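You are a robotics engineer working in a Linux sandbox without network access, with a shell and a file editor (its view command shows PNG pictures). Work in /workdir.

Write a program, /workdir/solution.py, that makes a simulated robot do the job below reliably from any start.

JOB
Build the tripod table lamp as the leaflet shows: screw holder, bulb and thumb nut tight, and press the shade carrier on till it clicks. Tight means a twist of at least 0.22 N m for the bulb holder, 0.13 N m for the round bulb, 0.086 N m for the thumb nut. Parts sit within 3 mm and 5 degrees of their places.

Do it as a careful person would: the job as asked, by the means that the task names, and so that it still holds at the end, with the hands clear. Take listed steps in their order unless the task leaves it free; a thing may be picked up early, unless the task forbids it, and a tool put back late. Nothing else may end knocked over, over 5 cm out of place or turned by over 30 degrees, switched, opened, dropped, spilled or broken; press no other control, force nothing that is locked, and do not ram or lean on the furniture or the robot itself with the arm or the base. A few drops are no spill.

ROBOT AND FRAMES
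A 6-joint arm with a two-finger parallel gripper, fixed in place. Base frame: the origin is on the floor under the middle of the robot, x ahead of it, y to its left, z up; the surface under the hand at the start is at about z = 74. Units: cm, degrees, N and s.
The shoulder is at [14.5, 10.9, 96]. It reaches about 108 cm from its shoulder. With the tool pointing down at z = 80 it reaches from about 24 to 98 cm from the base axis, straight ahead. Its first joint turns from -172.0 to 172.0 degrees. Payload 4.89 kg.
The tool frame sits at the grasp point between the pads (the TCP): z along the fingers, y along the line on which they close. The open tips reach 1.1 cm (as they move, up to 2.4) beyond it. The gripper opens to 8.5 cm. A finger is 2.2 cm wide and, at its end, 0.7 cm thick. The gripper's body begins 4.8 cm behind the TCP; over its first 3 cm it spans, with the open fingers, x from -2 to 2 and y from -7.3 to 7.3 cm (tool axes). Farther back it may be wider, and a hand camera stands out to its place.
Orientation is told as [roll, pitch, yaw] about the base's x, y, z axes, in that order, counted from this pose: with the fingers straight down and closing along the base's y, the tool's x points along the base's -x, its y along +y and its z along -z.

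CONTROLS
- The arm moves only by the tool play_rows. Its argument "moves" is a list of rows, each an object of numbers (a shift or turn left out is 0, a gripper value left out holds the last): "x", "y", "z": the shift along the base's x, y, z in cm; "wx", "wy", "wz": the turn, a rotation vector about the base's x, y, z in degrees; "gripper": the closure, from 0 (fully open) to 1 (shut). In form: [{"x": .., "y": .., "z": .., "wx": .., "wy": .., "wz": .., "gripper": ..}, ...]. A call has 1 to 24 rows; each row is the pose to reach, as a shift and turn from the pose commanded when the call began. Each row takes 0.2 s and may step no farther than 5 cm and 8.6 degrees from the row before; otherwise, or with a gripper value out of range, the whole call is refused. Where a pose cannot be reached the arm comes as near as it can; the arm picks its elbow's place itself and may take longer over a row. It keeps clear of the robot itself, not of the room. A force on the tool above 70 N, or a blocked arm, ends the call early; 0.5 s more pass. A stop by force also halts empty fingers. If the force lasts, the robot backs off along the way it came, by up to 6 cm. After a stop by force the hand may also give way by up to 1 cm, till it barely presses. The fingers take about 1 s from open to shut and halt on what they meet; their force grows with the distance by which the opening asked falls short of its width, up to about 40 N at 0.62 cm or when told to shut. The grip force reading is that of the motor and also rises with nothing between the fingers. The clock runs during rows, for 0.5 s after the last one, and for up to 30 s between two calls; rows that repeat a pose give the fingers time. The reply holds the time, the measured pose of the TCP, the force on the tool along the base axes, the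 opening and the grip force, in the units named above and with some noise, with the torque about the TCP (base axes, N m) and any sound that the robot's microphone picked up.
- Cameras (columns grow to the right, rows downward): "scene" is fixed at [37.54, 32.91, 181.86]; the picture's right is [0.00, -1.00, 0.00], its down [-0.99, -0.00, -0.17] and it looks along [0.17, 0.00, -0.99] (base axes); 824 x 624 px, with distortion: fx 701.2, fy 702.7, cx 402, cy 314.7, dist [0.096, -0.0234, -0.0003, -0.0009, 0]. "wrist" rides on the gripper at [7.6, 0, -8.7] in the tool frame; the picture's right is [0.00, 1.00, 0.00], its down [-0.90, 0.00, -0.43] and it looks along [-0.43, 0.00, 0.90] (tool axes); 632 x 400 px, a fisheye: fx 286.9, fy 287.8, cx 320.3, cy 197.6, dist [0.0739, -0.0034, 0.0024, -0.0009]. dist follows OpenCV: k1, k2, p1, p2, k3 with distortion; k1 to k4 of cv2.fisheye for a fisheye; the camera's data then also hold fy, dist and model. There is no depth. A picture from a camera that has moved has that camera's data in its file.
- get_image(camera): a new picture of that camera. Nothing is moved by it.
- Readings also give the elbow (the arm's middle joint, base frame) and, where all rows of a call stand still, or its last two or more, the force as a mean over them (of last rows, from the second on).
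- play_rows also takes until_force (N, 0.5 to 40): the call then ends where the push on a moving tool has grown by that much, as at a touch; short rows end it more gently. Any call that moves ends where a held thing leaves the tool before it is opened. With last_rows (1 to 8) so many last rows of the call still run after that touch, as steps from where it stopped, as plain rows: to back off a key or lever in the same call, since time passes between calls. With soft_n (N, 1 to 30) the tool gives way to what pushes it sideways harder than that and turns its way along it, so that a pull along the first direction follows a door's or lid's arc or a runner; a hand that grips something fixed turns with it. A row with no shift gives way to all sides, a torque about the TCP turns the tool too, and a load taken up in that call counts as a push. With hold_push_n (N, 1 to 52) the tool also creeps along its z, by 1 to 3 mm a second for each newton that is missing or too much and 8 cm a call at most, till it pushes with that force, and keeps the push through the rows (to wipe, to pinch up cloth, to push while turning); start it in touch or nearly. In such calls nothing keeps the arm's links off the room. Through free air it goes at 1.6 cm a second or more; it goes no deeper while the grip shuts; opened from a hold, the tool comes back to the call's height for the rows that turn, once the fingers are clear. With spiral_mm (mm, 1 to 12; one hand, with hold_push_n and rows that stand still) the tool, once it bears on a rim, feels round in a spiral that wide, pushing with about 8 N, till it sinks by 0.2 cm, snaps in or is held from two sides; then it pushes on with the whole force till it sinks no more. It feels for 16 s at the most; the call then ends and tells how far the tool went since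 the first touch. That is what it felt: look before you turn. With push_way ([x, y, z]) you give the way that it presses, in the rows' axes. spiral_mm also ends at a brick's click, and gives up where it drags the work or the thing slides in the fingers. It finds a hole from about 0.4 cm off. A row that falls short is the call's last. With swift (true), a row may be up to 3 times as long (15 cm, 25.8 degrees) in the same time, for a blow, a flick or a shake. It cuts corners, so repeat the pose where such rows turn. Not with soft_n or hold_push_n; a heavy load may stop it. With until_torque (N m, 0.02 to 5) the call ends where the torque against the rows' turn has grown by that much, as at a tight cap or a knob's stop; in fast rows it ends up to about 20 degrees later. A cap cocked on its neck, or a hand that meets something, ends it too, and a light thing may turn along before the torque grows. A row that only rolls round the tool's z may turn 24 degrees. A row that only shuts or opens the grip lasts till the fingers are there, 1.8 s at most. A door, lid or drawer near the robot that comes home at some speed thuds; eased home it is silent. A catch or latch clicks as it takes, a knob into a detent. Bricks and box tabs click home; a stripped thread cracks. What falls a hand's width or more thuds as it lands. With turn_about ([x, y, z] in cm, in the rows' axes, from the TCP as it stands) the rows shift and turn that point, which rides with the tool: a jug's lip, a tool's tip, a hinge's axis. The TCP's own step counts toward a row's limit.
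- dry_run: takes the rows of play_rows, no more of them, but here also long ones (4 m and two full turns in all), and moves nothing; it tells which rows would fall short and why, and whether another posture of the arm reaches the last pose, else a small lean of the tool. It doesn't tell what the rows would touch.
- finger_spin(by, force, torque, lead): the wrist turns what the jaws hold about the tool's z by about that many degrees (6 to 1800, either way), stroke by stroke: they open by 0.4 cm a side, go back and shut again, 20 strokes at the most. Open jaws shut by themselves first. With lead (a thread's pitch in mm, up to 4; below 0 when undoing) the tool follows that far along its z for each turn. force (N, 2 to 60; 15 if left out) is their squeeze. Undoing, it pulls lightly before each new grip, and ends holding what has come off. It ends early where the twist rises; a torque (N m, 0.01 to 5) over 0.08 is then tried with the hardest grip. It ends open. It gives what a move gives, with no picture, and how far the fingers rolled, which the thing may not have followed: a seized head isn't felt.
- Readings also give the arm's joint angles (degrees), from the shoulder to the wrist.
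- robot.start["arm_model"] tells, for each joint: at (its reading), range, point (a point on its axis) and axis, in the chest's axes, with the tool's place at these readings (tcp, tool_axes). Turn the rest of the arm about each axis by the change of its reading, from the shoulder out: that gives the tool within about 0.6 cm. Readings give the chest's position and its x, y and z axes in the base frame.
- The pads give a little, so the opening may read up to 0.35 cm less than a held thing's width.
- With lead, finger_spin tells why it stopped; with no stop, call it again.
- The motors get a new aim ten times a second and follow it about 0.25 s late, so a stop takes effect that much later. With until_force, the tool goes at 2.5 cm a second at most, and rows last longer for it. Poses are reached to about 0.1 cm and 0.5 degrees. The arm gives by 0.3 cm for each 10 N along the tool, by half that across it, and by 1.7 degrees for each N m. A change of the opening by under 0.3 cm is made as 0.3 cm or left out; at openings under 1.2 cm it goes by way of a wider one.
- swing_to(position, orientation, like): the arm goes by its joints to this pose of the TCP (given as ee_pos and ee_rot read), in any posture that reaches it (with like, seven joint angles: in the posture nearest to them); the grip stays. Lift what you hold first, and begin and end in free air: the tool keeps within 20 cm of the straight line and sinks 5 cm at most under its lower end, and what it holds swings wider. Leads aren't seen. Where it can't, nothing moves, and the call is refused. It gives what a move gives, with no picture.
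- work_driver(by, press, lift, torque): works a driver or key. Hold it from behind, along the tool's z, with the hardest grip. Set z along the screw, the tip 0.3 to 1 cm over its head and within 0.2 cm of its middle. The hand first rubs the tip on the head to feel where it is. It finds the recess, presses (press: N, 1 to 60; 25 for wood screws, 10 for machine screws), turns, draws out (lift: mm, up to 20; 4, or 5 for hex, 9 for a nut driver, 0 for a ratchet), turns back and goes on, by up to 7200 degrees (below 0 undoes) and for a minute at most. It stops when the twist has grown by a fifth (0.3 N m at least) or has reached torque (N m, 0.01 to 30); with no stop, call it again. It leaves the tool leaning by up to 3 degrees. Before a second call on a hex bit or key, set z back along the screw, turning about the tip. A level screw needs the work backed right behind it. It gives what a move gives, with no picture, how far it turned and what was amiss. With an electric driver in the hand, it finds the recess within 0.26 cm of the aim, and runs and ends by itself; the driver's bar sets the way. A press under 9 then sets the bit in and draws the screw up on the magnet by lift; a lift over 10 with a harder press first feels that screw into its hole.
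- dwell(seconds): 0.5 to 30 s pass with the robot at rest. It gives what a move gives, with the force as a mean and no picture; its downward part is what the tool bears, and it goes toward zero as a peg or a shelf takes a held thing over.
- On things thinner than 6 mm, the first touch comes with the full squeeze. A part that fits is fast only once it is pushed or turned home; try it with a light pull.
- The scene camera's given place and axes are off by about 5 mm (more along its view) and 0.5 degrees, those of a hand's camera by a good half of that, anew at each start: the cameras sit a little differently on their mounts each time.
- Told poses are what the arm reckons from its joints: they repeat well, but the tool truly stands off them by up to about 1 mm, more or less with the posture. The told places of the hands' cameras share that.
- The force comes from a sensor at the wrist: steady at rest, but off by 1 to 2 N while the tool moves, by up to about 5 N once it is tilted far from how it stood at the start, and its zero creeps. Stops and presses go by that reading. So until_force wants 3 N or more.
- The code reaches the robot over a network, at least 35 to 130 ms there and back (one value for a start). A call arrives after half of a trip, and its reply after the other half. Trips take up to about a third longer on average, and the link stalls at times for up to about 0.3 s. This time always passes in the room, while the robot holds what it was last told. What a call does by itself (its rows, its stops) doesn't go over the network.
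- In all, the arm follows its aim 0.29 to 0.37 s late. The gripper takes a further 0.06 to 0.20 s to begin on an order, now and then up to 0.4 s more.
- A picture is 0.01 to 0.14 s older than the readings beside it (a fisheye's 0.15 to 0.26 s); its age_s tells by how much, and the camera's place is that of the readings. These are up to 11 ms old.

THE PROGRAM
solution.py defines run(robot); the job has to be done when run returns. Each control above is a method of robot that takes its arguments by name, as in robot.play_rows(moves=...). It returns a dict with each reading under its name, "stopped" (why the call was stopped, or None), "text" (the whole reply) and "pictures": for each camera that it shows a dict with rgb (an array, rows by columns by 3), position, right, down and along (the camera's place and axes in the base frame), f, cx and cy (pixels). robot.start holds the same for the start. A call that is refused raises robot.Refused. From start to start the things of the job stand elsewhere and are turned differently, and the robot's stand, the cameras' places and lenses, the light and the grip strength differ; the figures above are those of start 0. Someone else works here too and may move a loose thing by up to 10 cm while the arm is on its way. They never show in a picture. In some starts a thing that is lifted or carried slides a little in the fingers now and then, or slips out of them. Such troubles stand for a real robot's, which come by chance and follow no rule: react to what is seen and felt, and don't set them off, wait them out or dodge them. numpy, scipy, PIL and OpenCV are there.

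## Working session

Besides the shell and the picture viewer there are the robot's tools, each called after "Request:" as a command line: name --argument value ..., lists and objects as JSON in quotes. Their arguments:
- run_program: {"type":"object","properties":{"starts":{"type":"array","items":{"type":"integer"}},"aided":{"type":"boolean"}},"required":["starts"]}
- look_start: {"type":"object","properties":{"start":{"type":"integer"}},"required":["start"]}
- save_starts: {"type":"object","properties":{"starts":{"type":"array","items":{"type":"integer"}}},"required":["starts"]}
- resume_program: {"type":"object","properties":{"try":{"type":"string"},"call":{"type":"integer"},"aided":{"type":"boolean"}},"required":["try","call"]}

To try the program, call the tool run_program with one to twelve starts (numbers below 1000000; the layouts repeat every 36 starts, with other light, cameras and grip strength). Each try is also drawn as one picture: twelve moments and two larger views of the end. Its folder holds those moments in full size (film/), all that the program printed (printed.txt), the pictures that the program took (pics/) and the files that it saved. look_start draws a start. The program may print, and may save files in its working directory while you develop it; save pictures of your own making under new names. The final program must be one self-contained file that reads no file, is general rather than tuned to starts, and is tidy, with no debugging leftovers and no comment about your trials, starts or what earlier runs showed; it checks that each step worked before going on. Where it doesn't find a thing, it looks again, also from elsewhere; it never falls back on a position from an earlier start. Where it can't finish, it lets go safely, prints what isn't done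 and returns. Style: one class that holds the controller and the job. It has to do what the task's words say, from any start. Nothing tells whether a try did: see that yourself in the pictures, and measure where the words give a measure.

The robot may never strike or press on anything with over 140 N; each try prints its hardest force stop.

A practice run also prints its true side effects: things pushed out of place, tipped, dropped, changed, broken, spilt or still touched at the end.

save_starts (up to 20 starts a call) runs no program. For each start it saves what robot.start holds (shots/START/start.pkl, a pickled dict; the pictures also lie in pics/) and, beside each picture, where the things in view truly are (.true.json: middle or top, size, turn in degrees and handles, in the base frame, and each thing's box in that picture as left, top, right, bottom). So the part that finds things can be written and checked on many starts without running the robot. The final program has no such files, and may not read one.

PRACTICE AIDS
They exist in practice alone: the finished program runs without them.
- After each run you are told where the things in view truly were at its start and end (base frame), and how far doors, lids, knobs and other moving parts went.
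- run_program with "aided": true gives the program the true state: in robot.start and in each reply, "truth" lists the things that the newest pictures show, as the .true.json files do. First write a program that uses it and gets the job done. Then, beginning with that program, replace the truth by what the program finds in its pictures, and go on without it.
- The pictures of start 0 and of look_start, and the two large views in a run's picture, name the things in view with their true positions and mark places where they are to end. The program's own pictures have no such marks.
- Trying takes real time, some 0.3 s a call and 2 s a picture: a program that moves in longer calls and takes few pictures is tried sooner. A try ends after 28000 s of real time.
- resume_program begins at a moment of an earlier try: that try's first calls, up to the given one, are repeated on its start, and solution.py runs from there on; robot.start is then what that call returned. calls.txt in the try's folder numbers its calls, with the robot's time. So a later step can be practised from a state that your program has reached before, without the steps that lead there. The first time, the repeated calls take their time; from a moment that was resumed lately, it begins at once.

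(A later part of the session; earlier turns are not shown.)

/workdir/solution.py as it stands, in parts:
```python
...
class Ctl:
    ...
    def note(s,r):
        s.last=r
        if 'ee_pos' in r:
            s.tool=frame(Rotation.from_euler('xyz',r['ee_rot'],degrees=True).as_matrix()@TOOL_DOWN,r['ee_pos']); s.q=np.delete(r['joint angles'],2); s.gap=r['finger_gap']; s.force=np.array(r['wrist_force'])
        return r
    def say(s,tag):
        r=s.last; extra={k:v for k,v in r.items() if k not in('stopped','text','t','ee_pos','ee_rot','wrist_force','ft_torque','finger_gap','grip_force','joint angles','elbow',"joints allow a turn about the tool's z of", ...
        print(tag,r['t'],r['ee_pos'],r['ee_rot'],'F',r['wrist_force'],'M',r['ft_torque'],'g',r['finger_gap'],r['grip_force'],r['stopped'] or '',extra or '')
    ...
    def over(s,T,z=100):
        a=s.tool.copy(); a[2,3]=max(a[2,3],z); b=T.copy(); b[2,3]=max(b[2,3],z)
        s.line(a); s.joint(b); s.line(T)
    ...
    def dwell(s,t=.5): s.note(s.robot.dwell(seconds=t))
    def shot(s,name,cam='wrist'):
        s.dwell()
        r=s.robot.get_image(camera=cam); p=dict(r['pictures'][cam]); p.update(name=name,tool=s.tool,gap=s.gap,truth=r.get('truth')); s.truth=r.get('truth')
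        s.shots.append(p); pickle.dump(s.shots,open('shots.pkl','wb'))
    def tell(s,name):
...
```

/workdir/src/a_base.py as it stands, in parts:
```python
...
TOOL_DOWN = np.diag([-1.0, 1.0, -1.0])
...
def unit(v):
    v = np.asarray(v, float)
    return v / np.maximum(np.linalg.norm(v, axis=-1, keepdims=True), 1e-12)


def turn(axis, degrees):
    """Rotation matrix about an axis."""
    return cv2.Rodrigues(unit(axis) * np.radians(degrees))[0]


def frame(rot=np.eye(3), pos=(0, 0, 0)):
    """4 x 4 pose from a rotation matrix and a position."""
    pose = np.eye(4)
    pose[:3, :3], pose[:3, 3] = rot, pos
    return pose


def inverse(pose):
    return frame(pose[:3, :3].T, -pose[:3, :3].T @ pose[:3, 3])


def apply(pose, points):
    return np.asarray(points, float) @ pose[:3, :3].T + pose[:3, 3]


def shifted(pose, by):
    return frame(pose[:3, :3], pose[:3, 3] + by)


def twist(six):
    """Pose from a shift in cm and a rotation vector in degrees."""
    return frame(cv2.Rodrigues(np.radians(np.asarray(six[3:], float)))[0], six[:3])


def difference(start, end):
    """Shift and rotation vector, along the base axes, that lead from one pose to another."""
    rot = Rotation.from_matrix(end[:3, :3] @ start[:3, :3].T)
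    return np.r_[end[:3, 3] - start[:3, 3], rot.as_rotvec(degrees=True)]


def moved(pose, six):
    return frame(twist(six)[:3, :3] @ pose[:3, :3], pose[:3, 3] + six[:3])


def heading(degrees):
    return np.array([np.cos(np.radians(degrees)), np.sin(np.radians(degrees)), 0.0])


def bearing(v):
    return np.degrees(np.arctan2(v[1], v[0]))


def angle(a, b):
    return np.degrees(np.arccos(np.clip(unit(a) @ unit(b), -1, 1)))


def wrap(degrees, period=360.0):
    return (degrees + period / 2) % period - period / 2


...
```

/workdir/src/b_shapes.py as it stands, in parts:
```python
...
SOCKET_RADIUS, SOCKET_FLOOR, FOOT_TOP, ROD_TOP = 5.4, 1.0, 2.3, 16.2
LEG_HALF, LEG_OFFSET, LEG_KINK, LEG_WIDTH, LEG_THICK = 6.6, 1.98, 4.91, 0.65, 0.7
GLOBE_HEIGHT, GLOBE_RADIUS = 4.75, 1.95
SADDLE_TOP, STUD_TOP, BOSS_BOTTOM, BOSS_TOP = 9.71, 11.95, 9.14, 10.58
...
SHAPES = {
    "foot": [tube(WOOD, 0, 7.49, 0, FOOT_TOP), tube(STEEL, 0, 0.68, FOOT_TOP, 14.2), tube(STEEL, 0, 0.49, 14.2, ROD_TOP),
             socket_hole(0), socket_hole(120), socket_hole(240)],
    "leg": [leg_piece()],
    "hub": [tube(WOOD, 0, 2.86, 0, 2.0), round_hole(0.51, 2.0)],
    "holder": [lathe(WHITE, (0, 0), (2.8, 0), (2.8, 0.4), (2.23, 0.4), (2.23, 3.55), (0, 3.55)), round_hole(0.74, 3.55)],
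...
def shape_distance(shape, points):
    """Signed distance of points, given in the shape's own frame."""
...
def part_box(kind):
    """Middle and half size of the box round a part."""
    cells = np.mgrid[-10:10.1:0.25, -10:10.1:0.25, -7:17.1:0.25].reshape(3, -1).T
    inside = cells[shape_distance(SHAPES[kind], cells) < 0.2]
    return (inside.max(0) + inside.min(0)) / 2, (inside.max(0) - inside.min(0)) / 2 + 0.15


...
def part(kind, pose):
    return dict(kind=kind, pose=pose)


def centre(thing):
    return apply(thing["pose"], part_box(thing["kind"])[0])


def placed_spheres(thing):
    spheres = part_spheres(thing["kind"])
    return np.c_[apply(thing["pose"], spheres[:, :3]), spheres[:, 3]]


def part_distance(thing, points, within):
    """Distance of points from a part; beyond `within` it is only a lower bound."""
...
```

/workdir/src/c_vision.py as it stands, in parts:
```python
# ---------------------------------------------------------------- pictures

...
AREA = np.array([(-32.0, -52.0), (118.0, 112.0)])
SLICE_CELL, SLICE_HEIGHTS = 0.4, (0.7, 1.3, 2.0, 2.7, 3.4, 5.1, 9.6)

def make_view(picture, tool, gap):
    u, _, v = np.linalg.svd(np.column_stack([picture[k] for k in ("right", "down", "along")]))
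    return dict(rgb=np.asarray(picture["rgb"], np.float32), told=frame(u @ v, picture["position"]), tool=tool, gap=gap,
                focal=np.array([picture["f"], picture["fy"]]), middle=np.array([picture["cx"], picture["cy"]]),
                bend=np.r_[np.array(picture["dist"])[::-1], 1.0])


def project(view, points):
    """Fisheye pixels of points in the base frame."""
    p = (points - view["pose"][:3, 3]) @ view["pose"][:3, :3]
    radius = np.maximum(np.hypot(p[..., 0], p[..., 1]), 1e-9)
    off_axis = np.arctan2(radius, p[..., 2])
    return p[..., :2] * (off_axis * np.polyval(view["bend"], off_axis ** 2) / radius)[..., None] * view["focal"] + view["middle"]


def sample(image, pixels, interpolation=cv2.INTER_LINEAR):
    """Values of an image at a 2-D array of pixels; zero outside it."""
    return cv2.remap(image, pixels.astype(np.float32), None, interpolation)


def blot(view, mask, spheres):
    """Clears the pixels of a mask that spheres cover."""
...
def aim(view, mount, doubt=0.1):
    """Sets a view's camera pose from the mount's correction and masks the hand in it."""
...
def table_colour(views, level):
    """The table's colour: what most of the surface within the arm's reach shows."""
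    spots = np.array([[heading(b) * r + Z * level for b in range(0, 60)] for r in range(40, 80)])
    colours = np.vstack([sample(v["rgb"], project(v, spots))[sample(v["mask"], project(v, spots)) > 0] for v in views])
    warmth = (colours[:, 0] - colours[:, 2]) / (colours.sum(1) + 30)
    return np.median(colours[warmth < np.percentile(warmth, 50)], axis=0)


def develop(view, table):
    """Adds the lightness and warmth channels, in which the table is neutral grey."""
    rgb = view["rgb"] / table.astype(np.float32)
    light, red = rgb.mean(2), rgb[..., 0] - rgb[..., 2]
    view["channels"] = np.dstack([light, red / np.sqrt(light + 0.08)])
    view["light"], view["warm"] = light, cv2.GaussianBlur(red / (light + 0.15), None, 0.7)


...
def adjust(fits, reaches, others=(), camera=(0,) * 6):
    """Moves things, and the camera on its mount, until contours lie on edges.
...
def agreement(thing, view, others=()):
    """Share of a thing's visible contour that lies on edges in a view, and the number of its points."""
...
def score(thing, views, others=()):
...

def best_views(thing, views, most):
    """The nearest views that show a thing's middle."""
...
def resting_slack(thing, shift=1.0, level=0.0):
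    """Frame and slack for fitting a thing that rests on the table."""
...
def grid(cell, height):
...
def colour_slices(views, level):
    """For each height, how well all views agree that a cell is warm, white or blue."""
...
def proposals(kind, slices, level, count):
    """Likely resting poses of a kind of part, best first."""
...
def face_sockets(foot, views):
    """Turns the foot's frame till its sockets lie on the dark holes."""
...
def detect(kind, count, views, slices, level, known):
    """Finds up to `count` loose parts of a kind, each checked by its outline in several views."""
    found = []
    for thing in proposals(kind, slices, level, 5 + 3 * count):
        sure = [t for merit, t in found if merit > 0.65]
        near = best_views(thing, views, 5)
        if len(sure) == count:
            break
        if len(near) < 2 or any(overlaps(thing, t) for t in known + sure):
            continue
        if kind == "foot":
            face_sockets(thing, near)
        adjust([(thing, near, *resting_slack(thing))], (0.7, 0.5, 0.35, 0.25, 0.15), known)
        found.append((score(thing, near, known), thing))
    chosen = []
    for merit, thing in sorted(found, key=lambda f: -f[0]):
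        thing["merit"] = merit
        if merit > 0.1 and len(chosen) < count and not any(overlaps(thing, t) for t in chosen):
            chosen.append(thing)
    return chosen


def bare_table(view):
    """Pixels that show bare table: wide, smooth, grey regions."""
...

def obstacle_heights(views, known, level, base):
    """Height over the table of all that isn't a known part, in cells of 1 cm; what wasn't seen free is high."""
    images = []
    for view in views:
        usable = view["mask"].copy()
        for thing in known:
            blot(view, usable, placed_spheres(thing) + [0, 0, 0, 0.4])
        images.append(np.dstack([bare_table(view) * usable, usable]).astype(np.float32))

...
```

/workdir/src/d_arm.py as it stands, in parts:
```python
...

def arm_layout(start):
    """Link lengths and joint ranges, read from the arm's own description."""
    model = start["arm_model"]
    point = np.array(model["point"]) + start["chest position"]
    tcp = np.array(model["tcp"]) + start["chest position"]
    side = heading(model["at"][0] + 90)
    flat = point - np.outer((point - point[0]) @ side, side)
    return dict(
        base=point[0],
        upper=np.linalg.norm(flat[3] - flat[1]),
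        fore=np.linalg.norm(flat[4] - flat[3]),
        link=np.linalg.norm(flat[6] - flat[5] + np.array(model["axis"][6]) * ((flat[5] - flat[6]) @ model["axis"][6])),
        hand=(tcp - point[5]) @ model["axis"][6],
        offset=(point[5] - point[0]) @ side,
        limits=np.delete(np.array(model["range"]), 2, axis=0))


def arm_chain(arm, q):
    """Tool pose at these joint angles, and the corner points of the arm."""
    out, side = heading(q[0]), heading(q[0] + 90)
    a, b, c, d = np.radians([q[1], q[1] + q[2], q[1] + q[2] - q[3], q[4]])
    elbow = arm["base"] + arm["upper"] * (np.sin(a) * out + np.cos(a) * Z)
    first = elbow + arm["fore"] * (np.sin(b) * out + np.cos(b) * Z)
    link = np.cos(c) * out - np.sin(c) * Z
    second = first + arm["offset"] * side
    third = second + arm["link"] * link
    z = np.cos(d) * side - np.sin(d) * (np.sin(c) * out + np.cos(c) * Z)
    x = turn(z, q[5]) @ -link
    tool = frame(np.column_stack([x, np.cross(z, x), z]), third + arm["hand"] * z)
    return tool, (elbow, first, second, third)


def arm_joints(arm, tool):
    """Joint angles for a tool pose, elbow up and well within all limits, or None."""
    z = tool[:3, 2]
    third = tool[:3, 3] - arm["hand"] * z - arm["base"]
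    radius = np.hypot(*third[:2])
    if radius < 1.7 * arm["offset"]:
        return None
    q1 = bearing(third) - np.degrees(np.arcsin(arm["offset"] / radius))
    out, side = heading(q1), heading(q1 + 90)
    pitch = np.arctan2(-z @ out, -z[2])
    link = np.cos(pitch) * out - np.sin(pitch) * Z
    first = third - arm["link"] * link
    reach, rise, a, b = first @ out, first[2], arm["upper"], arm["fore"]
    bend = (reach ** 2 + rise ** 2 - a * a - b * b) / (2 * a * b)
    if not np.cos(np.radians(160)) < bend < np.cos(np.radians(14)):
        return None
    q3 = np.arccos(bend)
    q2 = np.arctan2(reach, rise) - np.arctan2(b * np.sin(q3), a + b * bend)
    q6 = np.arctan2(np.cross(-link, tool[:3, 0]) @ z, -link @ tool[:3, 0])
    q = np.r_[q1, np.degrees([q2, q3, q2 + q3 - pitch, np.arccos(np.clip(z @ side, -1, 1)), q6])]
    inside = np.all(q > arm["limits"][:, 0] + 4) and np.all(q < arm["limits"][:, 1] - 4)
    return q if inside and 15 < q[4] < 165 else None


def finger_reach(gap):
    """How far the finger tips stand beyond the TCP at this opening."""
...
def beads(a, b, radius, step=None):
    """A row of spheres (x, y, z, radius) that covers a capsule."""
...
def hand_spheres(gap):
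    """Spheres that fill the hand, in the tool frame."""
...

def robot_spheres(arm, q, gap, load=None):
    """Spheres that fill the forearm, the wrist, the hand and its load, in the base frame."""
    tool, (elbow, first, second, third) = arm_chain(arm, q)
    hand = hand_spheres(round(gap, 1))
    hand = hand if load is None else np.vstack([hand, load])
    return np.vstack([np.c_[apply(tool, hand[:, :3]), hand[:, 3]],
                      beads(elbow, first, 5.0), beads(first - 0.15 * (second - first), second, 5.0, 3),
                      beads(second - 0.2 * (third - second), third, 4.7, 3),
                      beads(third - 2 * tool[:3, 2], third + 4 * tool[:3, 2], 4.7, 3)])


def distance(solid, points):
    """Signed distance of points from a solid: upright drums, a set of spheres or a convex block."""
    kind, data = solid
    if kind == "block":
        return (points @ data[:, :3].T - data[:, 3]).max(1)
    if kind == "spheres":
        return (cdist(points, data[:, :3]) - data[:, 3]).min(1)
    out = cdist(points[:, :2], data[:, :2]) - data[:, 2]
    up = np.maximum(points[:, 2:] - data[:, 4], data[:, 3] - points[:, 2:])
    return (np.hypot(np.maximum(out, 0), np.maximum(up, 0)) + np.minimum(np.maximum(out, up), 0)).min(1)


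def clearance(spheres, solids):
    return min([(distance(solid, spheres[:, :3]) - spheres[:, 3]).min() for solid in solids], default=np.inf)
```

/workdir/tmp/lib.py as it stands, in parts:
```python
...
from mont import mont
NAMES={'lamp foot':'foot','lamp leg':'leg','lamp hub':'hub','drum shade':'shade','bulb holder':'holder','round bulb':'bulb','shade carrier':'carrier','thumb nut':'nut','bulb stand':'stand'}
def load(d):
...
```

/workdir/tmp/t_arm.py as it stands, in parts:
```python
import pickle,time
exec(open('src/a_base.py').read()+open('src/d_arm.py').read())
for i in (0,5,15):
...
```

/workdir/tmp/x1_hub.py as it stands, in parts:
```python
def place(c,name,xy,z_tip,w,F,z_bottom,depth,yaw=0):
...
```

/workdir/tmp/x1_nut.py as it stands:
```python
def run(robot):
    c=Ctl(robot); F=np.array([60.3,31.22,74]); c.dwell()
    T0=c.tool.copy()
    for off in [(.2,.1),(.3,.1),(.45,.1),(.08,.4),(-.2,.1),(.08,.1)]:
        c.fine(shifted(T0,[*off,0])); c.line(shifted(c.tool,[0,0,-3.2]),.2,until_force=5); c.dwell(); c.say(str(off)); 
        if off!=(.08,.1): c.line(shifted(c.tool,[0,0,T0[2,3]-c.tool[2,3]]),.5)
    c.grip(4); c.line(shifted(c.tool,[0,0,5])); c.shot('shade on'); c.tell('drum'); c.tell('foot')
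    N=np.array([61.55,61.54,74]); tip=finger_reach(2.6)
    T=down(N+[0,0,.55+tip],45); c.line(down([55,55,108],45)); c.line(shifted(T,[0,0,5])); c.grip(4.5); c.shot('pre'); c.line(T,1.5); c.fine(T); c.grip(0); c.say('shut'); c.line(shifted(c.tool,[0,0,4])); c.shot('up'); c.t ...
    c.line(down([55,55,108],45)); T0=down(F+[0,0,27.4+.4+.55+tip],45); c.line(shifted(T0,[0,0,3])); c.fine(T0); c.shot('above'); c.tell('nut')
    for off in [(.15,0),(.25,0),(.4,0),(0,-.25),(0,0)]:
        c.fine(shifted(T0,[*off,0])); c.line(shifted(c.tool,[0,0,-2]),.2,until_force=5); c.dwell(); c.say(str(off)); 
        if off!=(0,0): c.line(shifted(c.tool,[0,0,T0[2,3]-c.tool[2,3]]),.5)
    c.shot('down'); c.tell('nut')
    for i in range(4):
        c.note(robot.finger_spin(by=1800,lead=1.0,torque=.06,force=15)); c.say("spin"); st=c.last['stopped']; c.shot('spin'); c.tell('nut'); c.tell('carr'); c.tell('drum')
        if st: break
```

View /workdir/tmp/m.png

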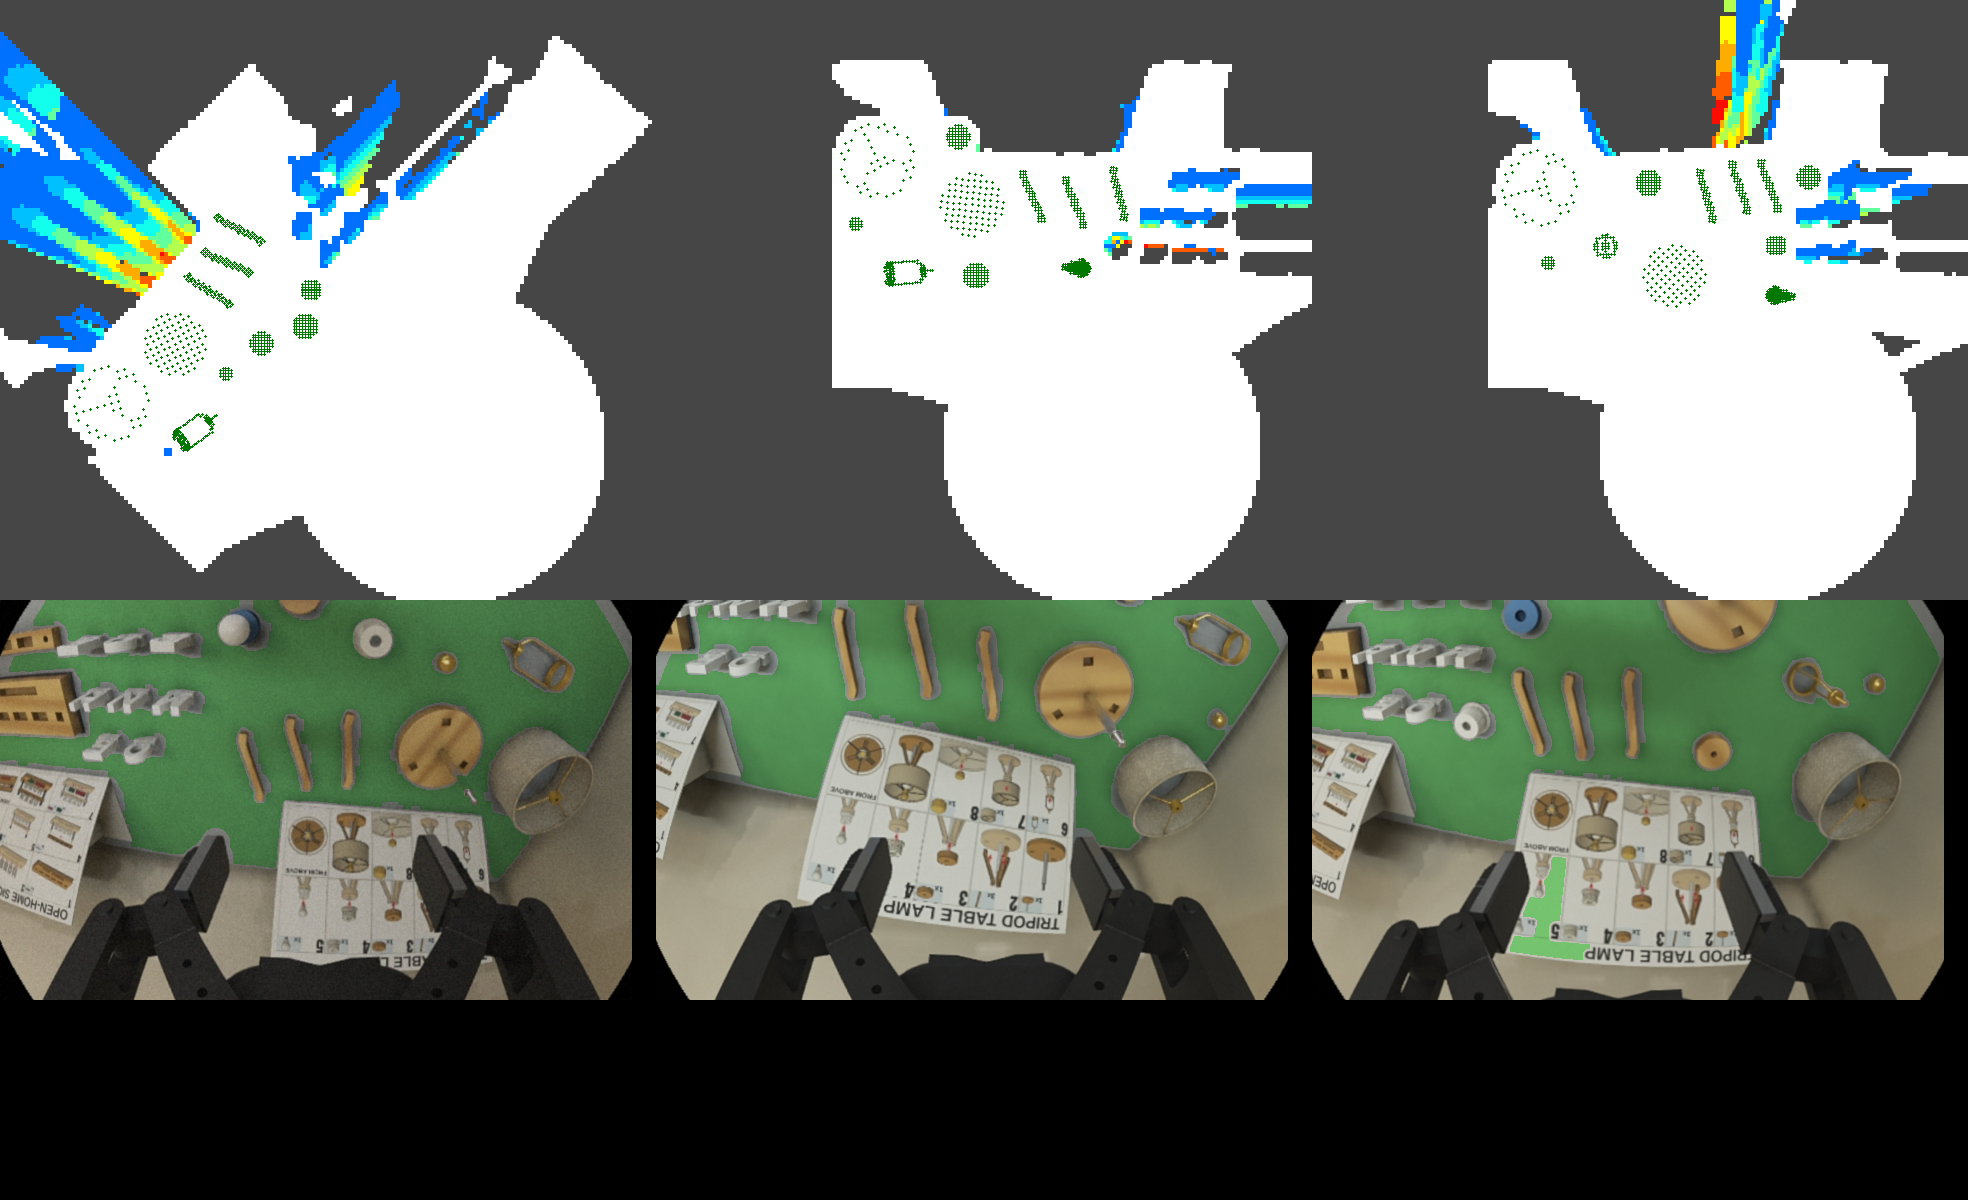

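```bash
cd /workdir && python3 - <<'EOF'
s=open('src/c_vision.py').read()
s=s[:s.index('def obstacle_heights')]
s+='''def hull(mask):
    corners = cv2.convexHull(np.argwhere(mask)[:, ::-1].astype(np.int32))
    return cv2.fillConvexPoly(np.zeros(mask.shape, np.uint8), corners, 1) > 0


def pieces_of(mask, least):
    """A mask without its connected pieces of less than `least` cells."""
    labels, _ = ndimage.label(mask)
    return mask & (np.bincount(labels.ravel())[labels] >= least)


def obstacle_heights(views, known, level, base):
    """Heights of all that isn't a known part, and where the table is bare, in cells of 1 cm.

    A spot is free down to the lowest line of sight that passes over it to bare table. Beyond the
    table's outline and the robot's own surroundings stand walls.
    """
    ground = grid(1.0, level)
    votes = []
    for view in views:
        usable = view["mask"].copy()
        for thing in known:
            blot(view, usable, placed_spheres(thing) + [0, 0, 0, 0.4])
        votes.append(sample(np.dstack([bare_table(view) * usable, usable]).astype(np.float32), project(view, ground)))
    bare, seen = sum(votes).transpose(2, 0, 1)
    table = pieces_of(bare > 0.45 * np.maximum(seen, 1), 1000)
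    if not table.any():
        raise RuntimeError("no table in sight")
    outline, ranges = hull(table), np.linalg.norm(ground[..., :2] - base[:2], axis=-1)
    for thing in known:
        under = cdist(ground.reshape(-1, 3)[:, :2], placed_spheres(thing)[:, :2]).min(1).reshape(table.shape) < 2.2
        table |= ndimage.binary_fill_holes(under) & outline
    blocked = pieces_of(outline & ~table & ((seen > 0.5) | (ranges > 42)), 7)
    heights = np.where(blocked, TALLEST, 0.0)
    for height in np.arange(LOWEST, TALLEST, 2.0):
        for view, vote in zip(views, votes):
            eye = view["pose"][:3, 3]
            ends = eye[:2] + (ground[..., :2] - eye[:2]) * (eye[2] - level) / max(eye[2] - level - height, 1)
            through = sample(vote[..., 0] * table, (ends - AREA[0])[..., ::-1]) > 0.9
            heights[through] = np.minimum(heights[through], height)
    heights[~hull(outline | (ranges < 38))] = np.inf
    return heights, outline & ~blocked


'''
s=s.replace("SLICE_CELL, SLICE_HEIGHTS","LOWEST, TALLEST = 7.5, 28.0\nSLICE_CELL, SLICE_HEIGHTS",1)
# rigid groups in adjust are not needed; detection threshold
s=s.replace('''    chosen = []
    for merit, thing in sorted(found, key=lambda f: -f[0]):
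        thing["merit"] = merit
        if merit > 0.1 and''','''    chosen = []
    for merit, thing in sorted(found, key=lambda f: -f[0]):
        if merit > FOUND and''')
s=s.replace("LOWEST, TALLEST = 7.5, 28.0\n","LOWEST, TALLEST = 7.5, 28.0\nFOUND = 0.42\n")
open('src/c_vision.py','w').write(s)

s=open('src/d_arm.py').read()
s=s[:s.index('def robot_spheres')]
s+='''def robot_spheres(arm, q, gap, load=None):
    """Spheres that fill the arm, the hand and its load; None where the robot would meet itself."""
    tool, (elbow, first, second, third) = arm_chain(arm, q)
    side = second - first
    if min(elbow[1], elbow[1] + side[1]) < ELBOW_LIMIT:
        return None
    hand = hand_spheres(round(gap, 1))
    hand = hand if load is None else np.vstack([hand, load])
    hand = np.c_[apply(tool, hand[:, :3]), hand[:, 3]]
    links = np.vstack([beads(arm["base"] + side, elbow + side, 6.0), beads(elbow, first, 5.0)])
    if (cdist(hand[:, :3], links[:, :3]) - links[:, 3] - hand[:, 3:]).min() < 1:
        return None
    return np.vstack([hand, links[4:], beads(first - 0.15 * side, second, 5.0, 3),
                      beads(second - 0.2 * (third - second), third, 4.7, 3),
                      beads(third - 2 * tool[:3, 2], third + 4 * tool[:3, 2], 4.7, 3)])


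def straight(start, end, step):
    """Poses along a straight line, no more than `step` cm and 7 degrees apart."""
    way = difference(start, end)
    n = int(max(np.linalg.norm(way[:3]) / step, np.linalg.norm(way[3:]) / 7)) + 1
    return [moved(start, way * (i + 1) / n) for i in range(n)]


def joint_steps(a, b):
    """Joint angles from a to b in steps that move the tool by less than a row may."""
    n = int(abs(b - a) @ [1.7, 1.5, 1.1, 0.6, 0.6, 0.4] / 4) + 1
    return np.linspace(a, b, n + 1)[1:]


def thinned(start, poses):
    """Leaves out the poses that a row of at most 4 cm and 7.5 degrees can pass over."""
    kept = [start]
    for pose, following in zip(poses, poses[1:]):
        way = difference(kept[-1], following)
        if np.linalg.norm(way[:3]) > 4 or np.linalg.norm(way[3:]) > 7.5:
            kept.append(pose)
    return kept[1:] + poses[-1:]


def backed(tool, distance):
    return shifted(tool, -distance * tool[:3, 2])


def leaning(azimuth, tilt, roll=0):
    """Orientation of a tool that points down, leant towards an azimuth, then rolled."""
    return turn(Z, azimuth) @ turn(Y, -tilt) @ turn(Z, roll) @ TOOL_DOWN


'''
s=s.replace("def arm_layout","ELBOW_LIMIT = -6.5\n\n\ndef arm_layout",1)
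s=s.replace('+ 4) and np.all(q < arm["limits"][:, 1] - 4)','+ 3) and np.all(q < arm["limits"][:, 1] - 3)')
open('src/d_arm.py','w').write(s)
EOF
cat > src/e_grasps.py <<'EOF'
# ---------------------------------------------------------------- grasps and seats

# Round parts: width between the pads, and how low on the part the finger tips go.
ROUND_GRIPS = {"foot": (0.98, 14.6), "hub": (5.7, 0.35), "holder": (4.46, 1.2), "bulb": (3.85, GLOBE_HEIGHT - 1.2),
               "shade": (2.36, 9.82), "nut": (2.66, 0.55)}

# For each part: what it goes onto, its height there when set down, how far it enters,
# the heights above that at which to look, and how much farther it is then screwed or pressed.
SEATS = {"leg": ("foot", SOCKET_FLOOR + LEG_HALF, 1.3, (3.0,), 0),
         "hub": ("foot", 13.0, 3.2, (5.5,), 0),
         "holder": ("hub", 2.4, 0.8, (3.5,), 0.4),
         "bulb": ("holder", 2.85, 0.7, (3.0,), 0.8),
         "carrier": ("holder", 1.3, 2.25, (9.0, 3.2), 0.9),
         "shade": ("carrier", SADDLE_TOP - BOSS_BOTTOM, 2.24, (13.0, 4.5), 0),
         "nut": ("carrier", STUD_TOP - 0.27, 0.27, (3.0,), 0.53)}
STAND_SEAT = ("stand", 0.4, 1.6, (3.5,), 0)

# Screwed parts: the thread's pitch in mm, and the twist in N m to which they are tightened.
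THREADS = {"holder": (1.5, 0.33), "bulb": (2.6, 0.2), "nut": (0.85, 0.14)}


def grasp(rot, tip, width, cost=0.0):
    """A hold on a part: the tool's pose in the part's frame, with the finger tips' middle at `tip`."""
    return dict(pose=frame(rot, tip - rot[:, 2] * finger_reach(width)), width=width, opening=width + 1.8, cost=cost)


def tool_axes(z, y):
    return np.column_stack([np.cross(y, z), y, z])


def round_grasps(kind, tilts):
    width, low = ROUND_GRIPS[kind]
    for tilt, azimuth in itertools.product(tilts, range(0, 360, 20)):
        rot = leaning(azimuth, tilt)
        inset = 1.1 - min(abs(tilt) / 40, 0.5)
        corner = Z * low - np.sign(tilt or 1) * inset * heading(azimuth)
        yield grasp(rot, corner - np.sign(tilt or 1) * 1.1 * rot[:, 0], width, abs(tilt) / 40)


def leg_grasps(leg, final):
    """Holds on a lying leg's slanted middle; the final ones lean so that it can be stood up."""
    up = Y * np.sign(leg["pose"][2, 1])
    choices = ((50, 1.0, 0), (56, 1.5, 0.15), (60, 2.0, 0.3))
    if not final:
        choices = [(slope, 1.1 if slope < 90 else -1.1, abs(slope - 90) / 40) for slope in (89, 75, 60, 45, 105, 120)]
    for end, (slope, offset, cost) in itertools.product((1, -1), choices):
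        along = end * unit([LEG_OFFSET, 0, -LEG_KINK])
        z = np.cos(np.radians(slope)) * along - np.sin(np.radians(slope)) * up
        rot = tool_axes(z, np.cross(along, up) * -1)
        rot = rot if rot[:, 0] @ along > 0 else tool_axes(z, -rot[:, 1])
        corner = along * (offset if final else -offset) - 0.5 * up
        yield grasp(rot, corner + np.sign(90 - slope) * 1.1 * rot[:, 0], 2 * LEG_WIDTH, cost)


def lying_bulb_grasps(bulb, final):
    """Holds on the globe; the final ones lean towards the cap, so that the bulb can be stood up."""
    up = bulb["pose"][2, :3]
    across = unit(np.cross(up, Z))
    pitches = (28, 18, 38) if final else range(-50, 51, 10)
    for pitch, yaw, roll, flip in itertools.product(pitches, (0, 15, -15), (0,) if final else (0, 12, -12, 22, -22), (1, -1)):
        y = turn(up, yaw) @ across
        spin = turn(np.cross(y, up), roll)
        rot = spin @ tool_axes(turn(y, -pitch) @ -up, flip * y)
        past = 1.1 - abs(roll) / 35 - max(abs(pitch) - 30, 0) / 80
        cost = abs(pitch - 28 * final) / 50 + abs(yaw) / 40 + abs(roll) / 20 + 0.3 * final * (rot[2, 0] > 0)
        yield grasp(rot, Z * GLOBE_HEIGHT + past * rot[:, 2], ROUND_GRIPS["bulb"][0], cost)


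def carrier_grasps(carrier, final):
    """Holds across both wires, or across the ring where the wires lie one above the other."""
    up = carrier["pose"][2, :3]
    holds = [(X * side, 4.5, 5.66, 0) for side in (1, -1)]
    if up[2] > 0.9:
        holds = [(X * side, 6.0, 5.66, 0) for side in (1, -1)]
    elif abs(up[0]) > 0.45:
        holds = [(unit(np.cross(up, Z)) * side, 0.9, 5.36, 0.5) for side in (1, -1)]
    slopes = (75, 65, 85, 55, 45) if final else range(45, 150, 10)
    for (y, height, width, cost), slope, flip in itertools.product(holds, slopes, (1, -1)):
        rot = tool_axes(turn(y, slope) @ -Z, flip * y)
        cost += abs(slope - (75 if final else 100)) / 60 + 0.4 * final * (rot[2, 0] > 0)
        yield grasp(rot, Z * height + rot[:, 2], width, cost)


def grasps(thing, final):
    """Holds by which a part can be fitted (final), or just carried to a better place."""
    kind = thing["kind"]
    if kind == "leg":
        return list(leg_grasps(thing, final))
    if kind == "carrier":
        return list(carrier_grasps(thing, final))
    if kind == "bulb" and lies(thing):
        return list(lying_bulb_grasps(thing, final))
    if not final:
        return list(round_grasps(kind, (0, 12, 24, 34, -24, -36, -48)))
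    return list(round_grasps(kind, {"shade": (0, 8, 16, 24), "hub": (0, 10, 20)}.get(kind, (0,))))


def lies(thing):
    return thing["pose"][2, 2] < 0.9


def seat_poses(kind, seat, taken=()):
    """Poses that a part may take on its base, in the base's frame."""
    if kind != "leg":
        return [frame(turn(Z, yaw), Z * seat[1]) for yaw in range(0, 360, 20)]
    upright = [frame(turn(Z, a), heading(a) * (SOCKET_RADIUS - LEG_OFFSET) + Z * seat[1]) for a in (0, 120, 240)]
    return [pose @ frame(turn(Y, flip)) for pose in upright for flip in (0, 180)
            if all(np.linalg.norm(pose[:3, 3] - spot) > 2 for spot in taken)]


def search_offsets(step):
    """Sideways offsets at which to feel for a hole, nearest first."""
    rings = ((step, 6, 0), (1.73 * step, 6, 30), (2 * step, 6, 0))
    return [0 * Z] + [heading(first + 360 * i / n) * radius for radius, n, first in rings for i in range(n)]


EOF
cat > src/f_job.py <<'EOF'
# ---------------------------------------------------------------- the controller and the job

TABLE_LEVEL = 74.0
KIT = {"foot": 1, "shade": 1, "leg": 3, "hub": 1, "holder": 1, "bulb": 1, "stand": 1, "carrier": 1, "nut": 1}
STACK = ("hub", "holder", "bulb", "carrier", "shade", "nut")
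ROW_KEYS = ("x", "y", "z", "wx", "wy", "wz")
AMPLE = 1.5


class LampBuilder:
    """Drives the arm and builds the lamp. A step that fails raises RuntimeError and is tried again."""

    def __init__(self, robot):
        self.robot = robot
        self.arm = arm_layout(robot.start)
        self.level = TABLE_LEVEL
        self.mount, self.calibrated, self.colour = frame(), False, None
        self.field = self.table = None
        self.things, self.built, self.fastened = [], [], []
        self.held = self.hold = None
        self.surveys = 0
        self.read(robot.start)

    # ------------------------------------------------------------ moving

    def read(self, reply):
        self.reply = reply
        self.tool = frame(Rotation.from_euler("xyz", reply["ee_rot"], degrees=True).as_matrix() @ TOOL_DOWN, reply["ee_pos"])
        self.joints = np.delete(reply["joint angles"], 2)
        self.gap = reply["finger_gap"]
        if self.held:
            self.held["pose"] = self.tool @ inverse(self.hold["pose"])

    def check_hold(self):
        if self.held and self.gap < self.hold["gap"] - 0.25:
            kind, self.held = self.held["kind"], None
            raise RuntimeError(f"the {kind} slipped out of the fingers")

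    def follow(self, poses, **options):
        """Plays tool poses in turn. Returns False if a touch that was asked for ended the move."""
        for first in range(0, len(poses), 23):
            batch = poses[first:first + 23]
            rows = [dict(zip(ROW_KEYS, map(float, difference(self.tool, pose)))) for pose in batch]
            self.read(self.robot.play_rows(moves=rows + rows[-1:], **options))
            self.check_hold()
            if self.reply["stopped"] and options:
                return False
            miss = difference(self.tool, batch[-1])
            if self.reply["stopped"] or np.linalg.norm(miss[:3]) > 1.2 or np.linalg.norm(miss[3:]) > 4:
                raise RuntimeError(f"a move ended short ({self.reply['stopped'] or 'out of reach'})")
        return True

    def line(self, goal, step=2.0, **options):
        return self.follow(straight(self.tool, goal, step), **options)

    def settle(self, goal):
        """Goes to a near pose and corrects what is left over."""
        for _ in range(3):
            self.line(goal, 1.0)
            miss = difference(self.tool, goal)
            if np.linalg.norm(miss[:3]) < 0.04 and np.linalg.norm(miss[3:]) < 0.35:
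                break

    def set_gap(self, gap):
        self.read(self.robot.play_rows(moves=[dict(gripper=float(np.clip(1 - gap / 8.5, 0, 1)))] * 2))

    def pause(self):
        self.read(self.robot.dwell(seconds=0.5))
        self.check_hold()

    def go(self, goal):
        path = self.route(goal)
        if path is None:
            raise RuntimeError("no free way for the arm")
        self.follow(path)

    # ------------------------------------------------------------ planning

    def all(self, kind):
        return [thing for thing in self.things if thing["kind"] == kind]

    def one(self, kind):
        """A part of this kind, a loose one if there is any."""
        found = sorted(self.all(kind), key=lambda thing: (self.is_built(thing), thing is not self.held))
        if not found:
            raise RuntimeError(f"the {kind} wasn't found")
        return found[0]

    def is_built(self, thing):
        return any(thing is other for other in self.built)

    def others(self, *left_out):
        return [thing for thing in self.things if not any(thing is other for other in left_out)]

    def clearance(self, spheres, things):
        """Least distance of spheres from the room's obstacles and from these parts."""
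        points, radii = spheres[:, :3], spheres[:, 3]
        least = 3.0
        if self.field is not None:
            cells = (points - [*AREA[0], self.level]).T
            least = min(least, (ndimage.map_coordinates(self.field, cells, order=1, mode="nearest") - radii).min())
        for thing in things:
            least = min(least, (part_distance(thing, points, radii + least) - radii).min())
        return least

    def room_at(self, joints, gap, things, load=None, floor=0.1):
        """Clearance of the whole arm; below zero also if it comes nearer to the table than `floor`."""
        spheres = None if joints is None else robot_spheres(self.arm, joints, gap, load)
        if spheres is None or (spheres[:, 2] - spheres[:, 3]).min() < self.level + floor:
            return -np.inf
        return self.clearance(spheres, things)

    def room(self, stations, things):
        """Least clearance over tool poses, each with its opening."""
        joints = [arm_joints(self.arm, tool) for tool, _ in stations]
        least = -np.inf if any(q is None for q in joints) else np.inf
        for q, (_, gap) in zip(joints, stations):
            if least > 0:
                least = min(least, self.room_at(q, gap, things))
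        return least

    def load(self):
        return placed_spheres(part(self.held["kind"], inverse(self.hold["pose"]))) if self.held else None

    def raised(self, tool, height):
        """Joint angles for a tool pose lifted to a height, drawn in or out as far as needed."""
        outward = heading(bearing(tool[:3, 3] - self.arm["base"]))
        for shift in (0, -4, 4, -8, 8, -14, -20):
            joints = arm_joints(self.arm, shifted(tool, outward * shift + Z * max(self.level + height - tool[2, 3], 0)))
            if joints is not None and robot_spheres(self.arm, joints, self.gap) is not None:
                return joints
        return None

    def route(self, goal):
        """Tool poses that lead to a goal over everything in the way, or None."""
        target = arm_joints(self.arm, goal)
        if target is None:
            return None
        things, load = self.others(self.held), self.load()
        ends = [(tool[:3, 3], self.room_at(q, self.gap, things, load, -1))
                for tool, q in ((self.tool, self.joints), (goal, target))]

        @functools.lru_cache(maxsize=None)
        def spare(a, b):
            """Clearance to spare between two sets of joint angles; near a tight end less is asked."""
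            least = np.inf
            for q in joint_steps(np.array(a), np.array(b)):
                spot = arm_chain(self.arm, q)[0][:3, 3]
                asked = min(AMPLE, *(room + 0.12 * np.linalg.norm(spot - end) for end, room in ends))
                least = min(least, self.room_at(q, self.gap, things, load, -0.4) - max(asked, -3))
                if least < -1:
                    break
            return least

        routes = [[]] if np.linalg.norm((goal - self.tool)[:2, 3]) < 6 else []
        heights = (10, 16, 22, 28, 34, 41) if self.held else (21, 27, 34, 40)
        routes += [[self.raised(self.tool, h), self.raised(goal, h)] for h in heights]
        middle = bearing(self.tool[:3, 3] + goal[:3, 3] - 2 * self.arm["base"])
        routes += [[self.raised(self.tool, h), self.raised(self.lookout(middle, radius, 0), h + 6), self.raised(goal, h)]
                   for radius in (48, 62) for h in heights]
        for allowance, vias in itertools.product((0.2, 0.9), routes):
            if all(q is not None for q in vias):
                stops = [tuple(q) for q in (self.joints, *vias, target)]
                if all(spare(a, b) > -allowance for a, b in zip(stops, stops[1:])):
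                    steps = [q for a, b in zip(stops, stops[1:]) for q in joint_steps(np.array(a), np.array(b))]
                    return thinned(self.tool, [arm_chain(self.arm, q)[0] for q in steps[:-1]] + [goal])
        return None

    def pick_room(self, thing, hold, things):
        tool = thing["pose"] @ hold["pose"]
        room = self.room([(tool, hold["opening"]), (tool, hold["width"]), (backed(tool, 3), hold["opening"]),
                          (backed(tool, 6), hold["opening"]), (shifted(tool, 4 * Z), hold["width"])], things)
        for gap in (hold["opening"], hold["width"] + 0.7) if room > 0 else ():
            hand = hand_spheres(round(gap, 1))
            if (shape_distance(SHAPES[thing["kind"]], apply(hold["pose"], hand[:, :3])) - hand[:, 3]).min() < 0.05:
                return -np.inf
        return room

    def place_room(self, goal, hold, lift, things):
        tool, loose = goal @ hold["pose"], hold["width"] + 0.8
        return self.room([(tool, loose), (shifted(tool, lift * Z), hold["width"]), (backed(tool, 3), loose),
                          (backed(tool, 7), loose)], things)

    def plan(self, thing, holds, goals=(), lift=0, things=None, least=0.15):
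        """The best pair of a hold and one of the goals, as (hold, goal's index), or None."""
        things = [other for other in (self.things if things is None else things) if other is not thing]

        def strain(tool):
            joints = arm_joints(self.arm, tool)
            return np.inf if joints is None else (joints[5] / 250) ** 2 + max(30 - joints[2], 0) / 30

        @functools.lru_cache(maxsize=None)
        def pick_room(i):
            return AMPLE if thing is self.held else self.pick_room(thing, holds[i], things)

        options = []
        for i, hold in enumerate(holds):
            cost = hold["cost"] + strain(thing["pose"] @ hold["pose"])
            if cost < np.inf:
                options += [(cost + strain(goal @ hold["pose"]), i, j) for j, goal in enumerate(goals)] or [(cost, i, None)]
        best, choice = -np.inf, None
        for cost, i, j in sorted(options, key=lambda option: option[0]):
            if 2 * AMPLE - cost <= best:
                break
            room = min(AMPLE, pick_room(i))
            if room > least and room + AMPLE - cost > best:
                there = AMPLE if j is None else min(AMPLE, self.place_room(goals[j], holds[i], lift, things))
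                if there > least and room + there - cost > best:
                    best, choice = room + there - cost, (holds[i], j)
        return choice

    # ------------------------------------------------------------ looking

    def look(self):
        self.pause()
        view = make_view(self.robot.get_image(camera="wrist")["pictures"]["wrist"], self.tool, self.gap)
        aim(view, self.mount, 0.1 if self.calibrated else 0.8)
        if self.colour is not None:
            develop(view, self.colour)
        return view

    def lookout(self, azimuth, radius, roll, height=36):
        """A tool pose from which the camera overlooks the table."""
        return frame(leaning(azimuth, 6, roll), self.arm["base"] * [1, 1, 0] + heading(azimuth) * radius + Z * (self.level + height))

    def tour(self, poses):
        """Pictures from those of the poses that the arm can safely reach."""
        views = []
        for pose in poses:
            clear = self.room_at(arm_joints(self.arm, pose), self.gap, self.others(self.held), self.load()) > AMPLE
            path = self.route(pose) if clear else None
            if path:
                self.follow(path)
                views.append(self.look())
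                if self.held:
                    blot(views[-1], views[-1]["mask"], placed_spheres(self.held))
        return views

    def chart(self, views):
        heights, self.table = obstacle_heights(views, self.others(self.held), self.level, self.arm["base"])
        self.field = ndimage.distance_transform_edt(heights[..., None] <= np.arange(50)) - 0.6

    def survey(self):
        """Looks over the table from near the robot and from farther out, finds the parts and charts the rest."""
        shift = (0, 6, -5, 3)[self.surveys % 4]
        self.surveys += 1
        if not self.held:
            self.set_gap(8.5)
        views = self.tour([self.lookout(azimuth - abs(shift), 46, 4 * shift) for azimuth in (45, 20, -5)])
        if self.colour is None and views:
            self.colour = table_colour(views, self.level)
            for view in views:
                develop(view, self.colour)
            self.chart(views)
        views += self.tour([self.lookout(azimuth + shift, 62 + shift, 80 * (-1) ** i, 34 + 4 * bool(self.built))
                            for i, azimuth in enumerate(range(-10, 85, 15))])
        if len(views) < 3:
            raise RuntimeError("too few places to look from")
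        if not self.calibrated:
            self.find_camera(views)
        self.find_parts(views)
        self.chart(views)
        if not self.calibrated:
            self.calibrate(views)

    def find_camera(self, views):
        """A first correction of the camera's mount, from how the foot shows in these views."""
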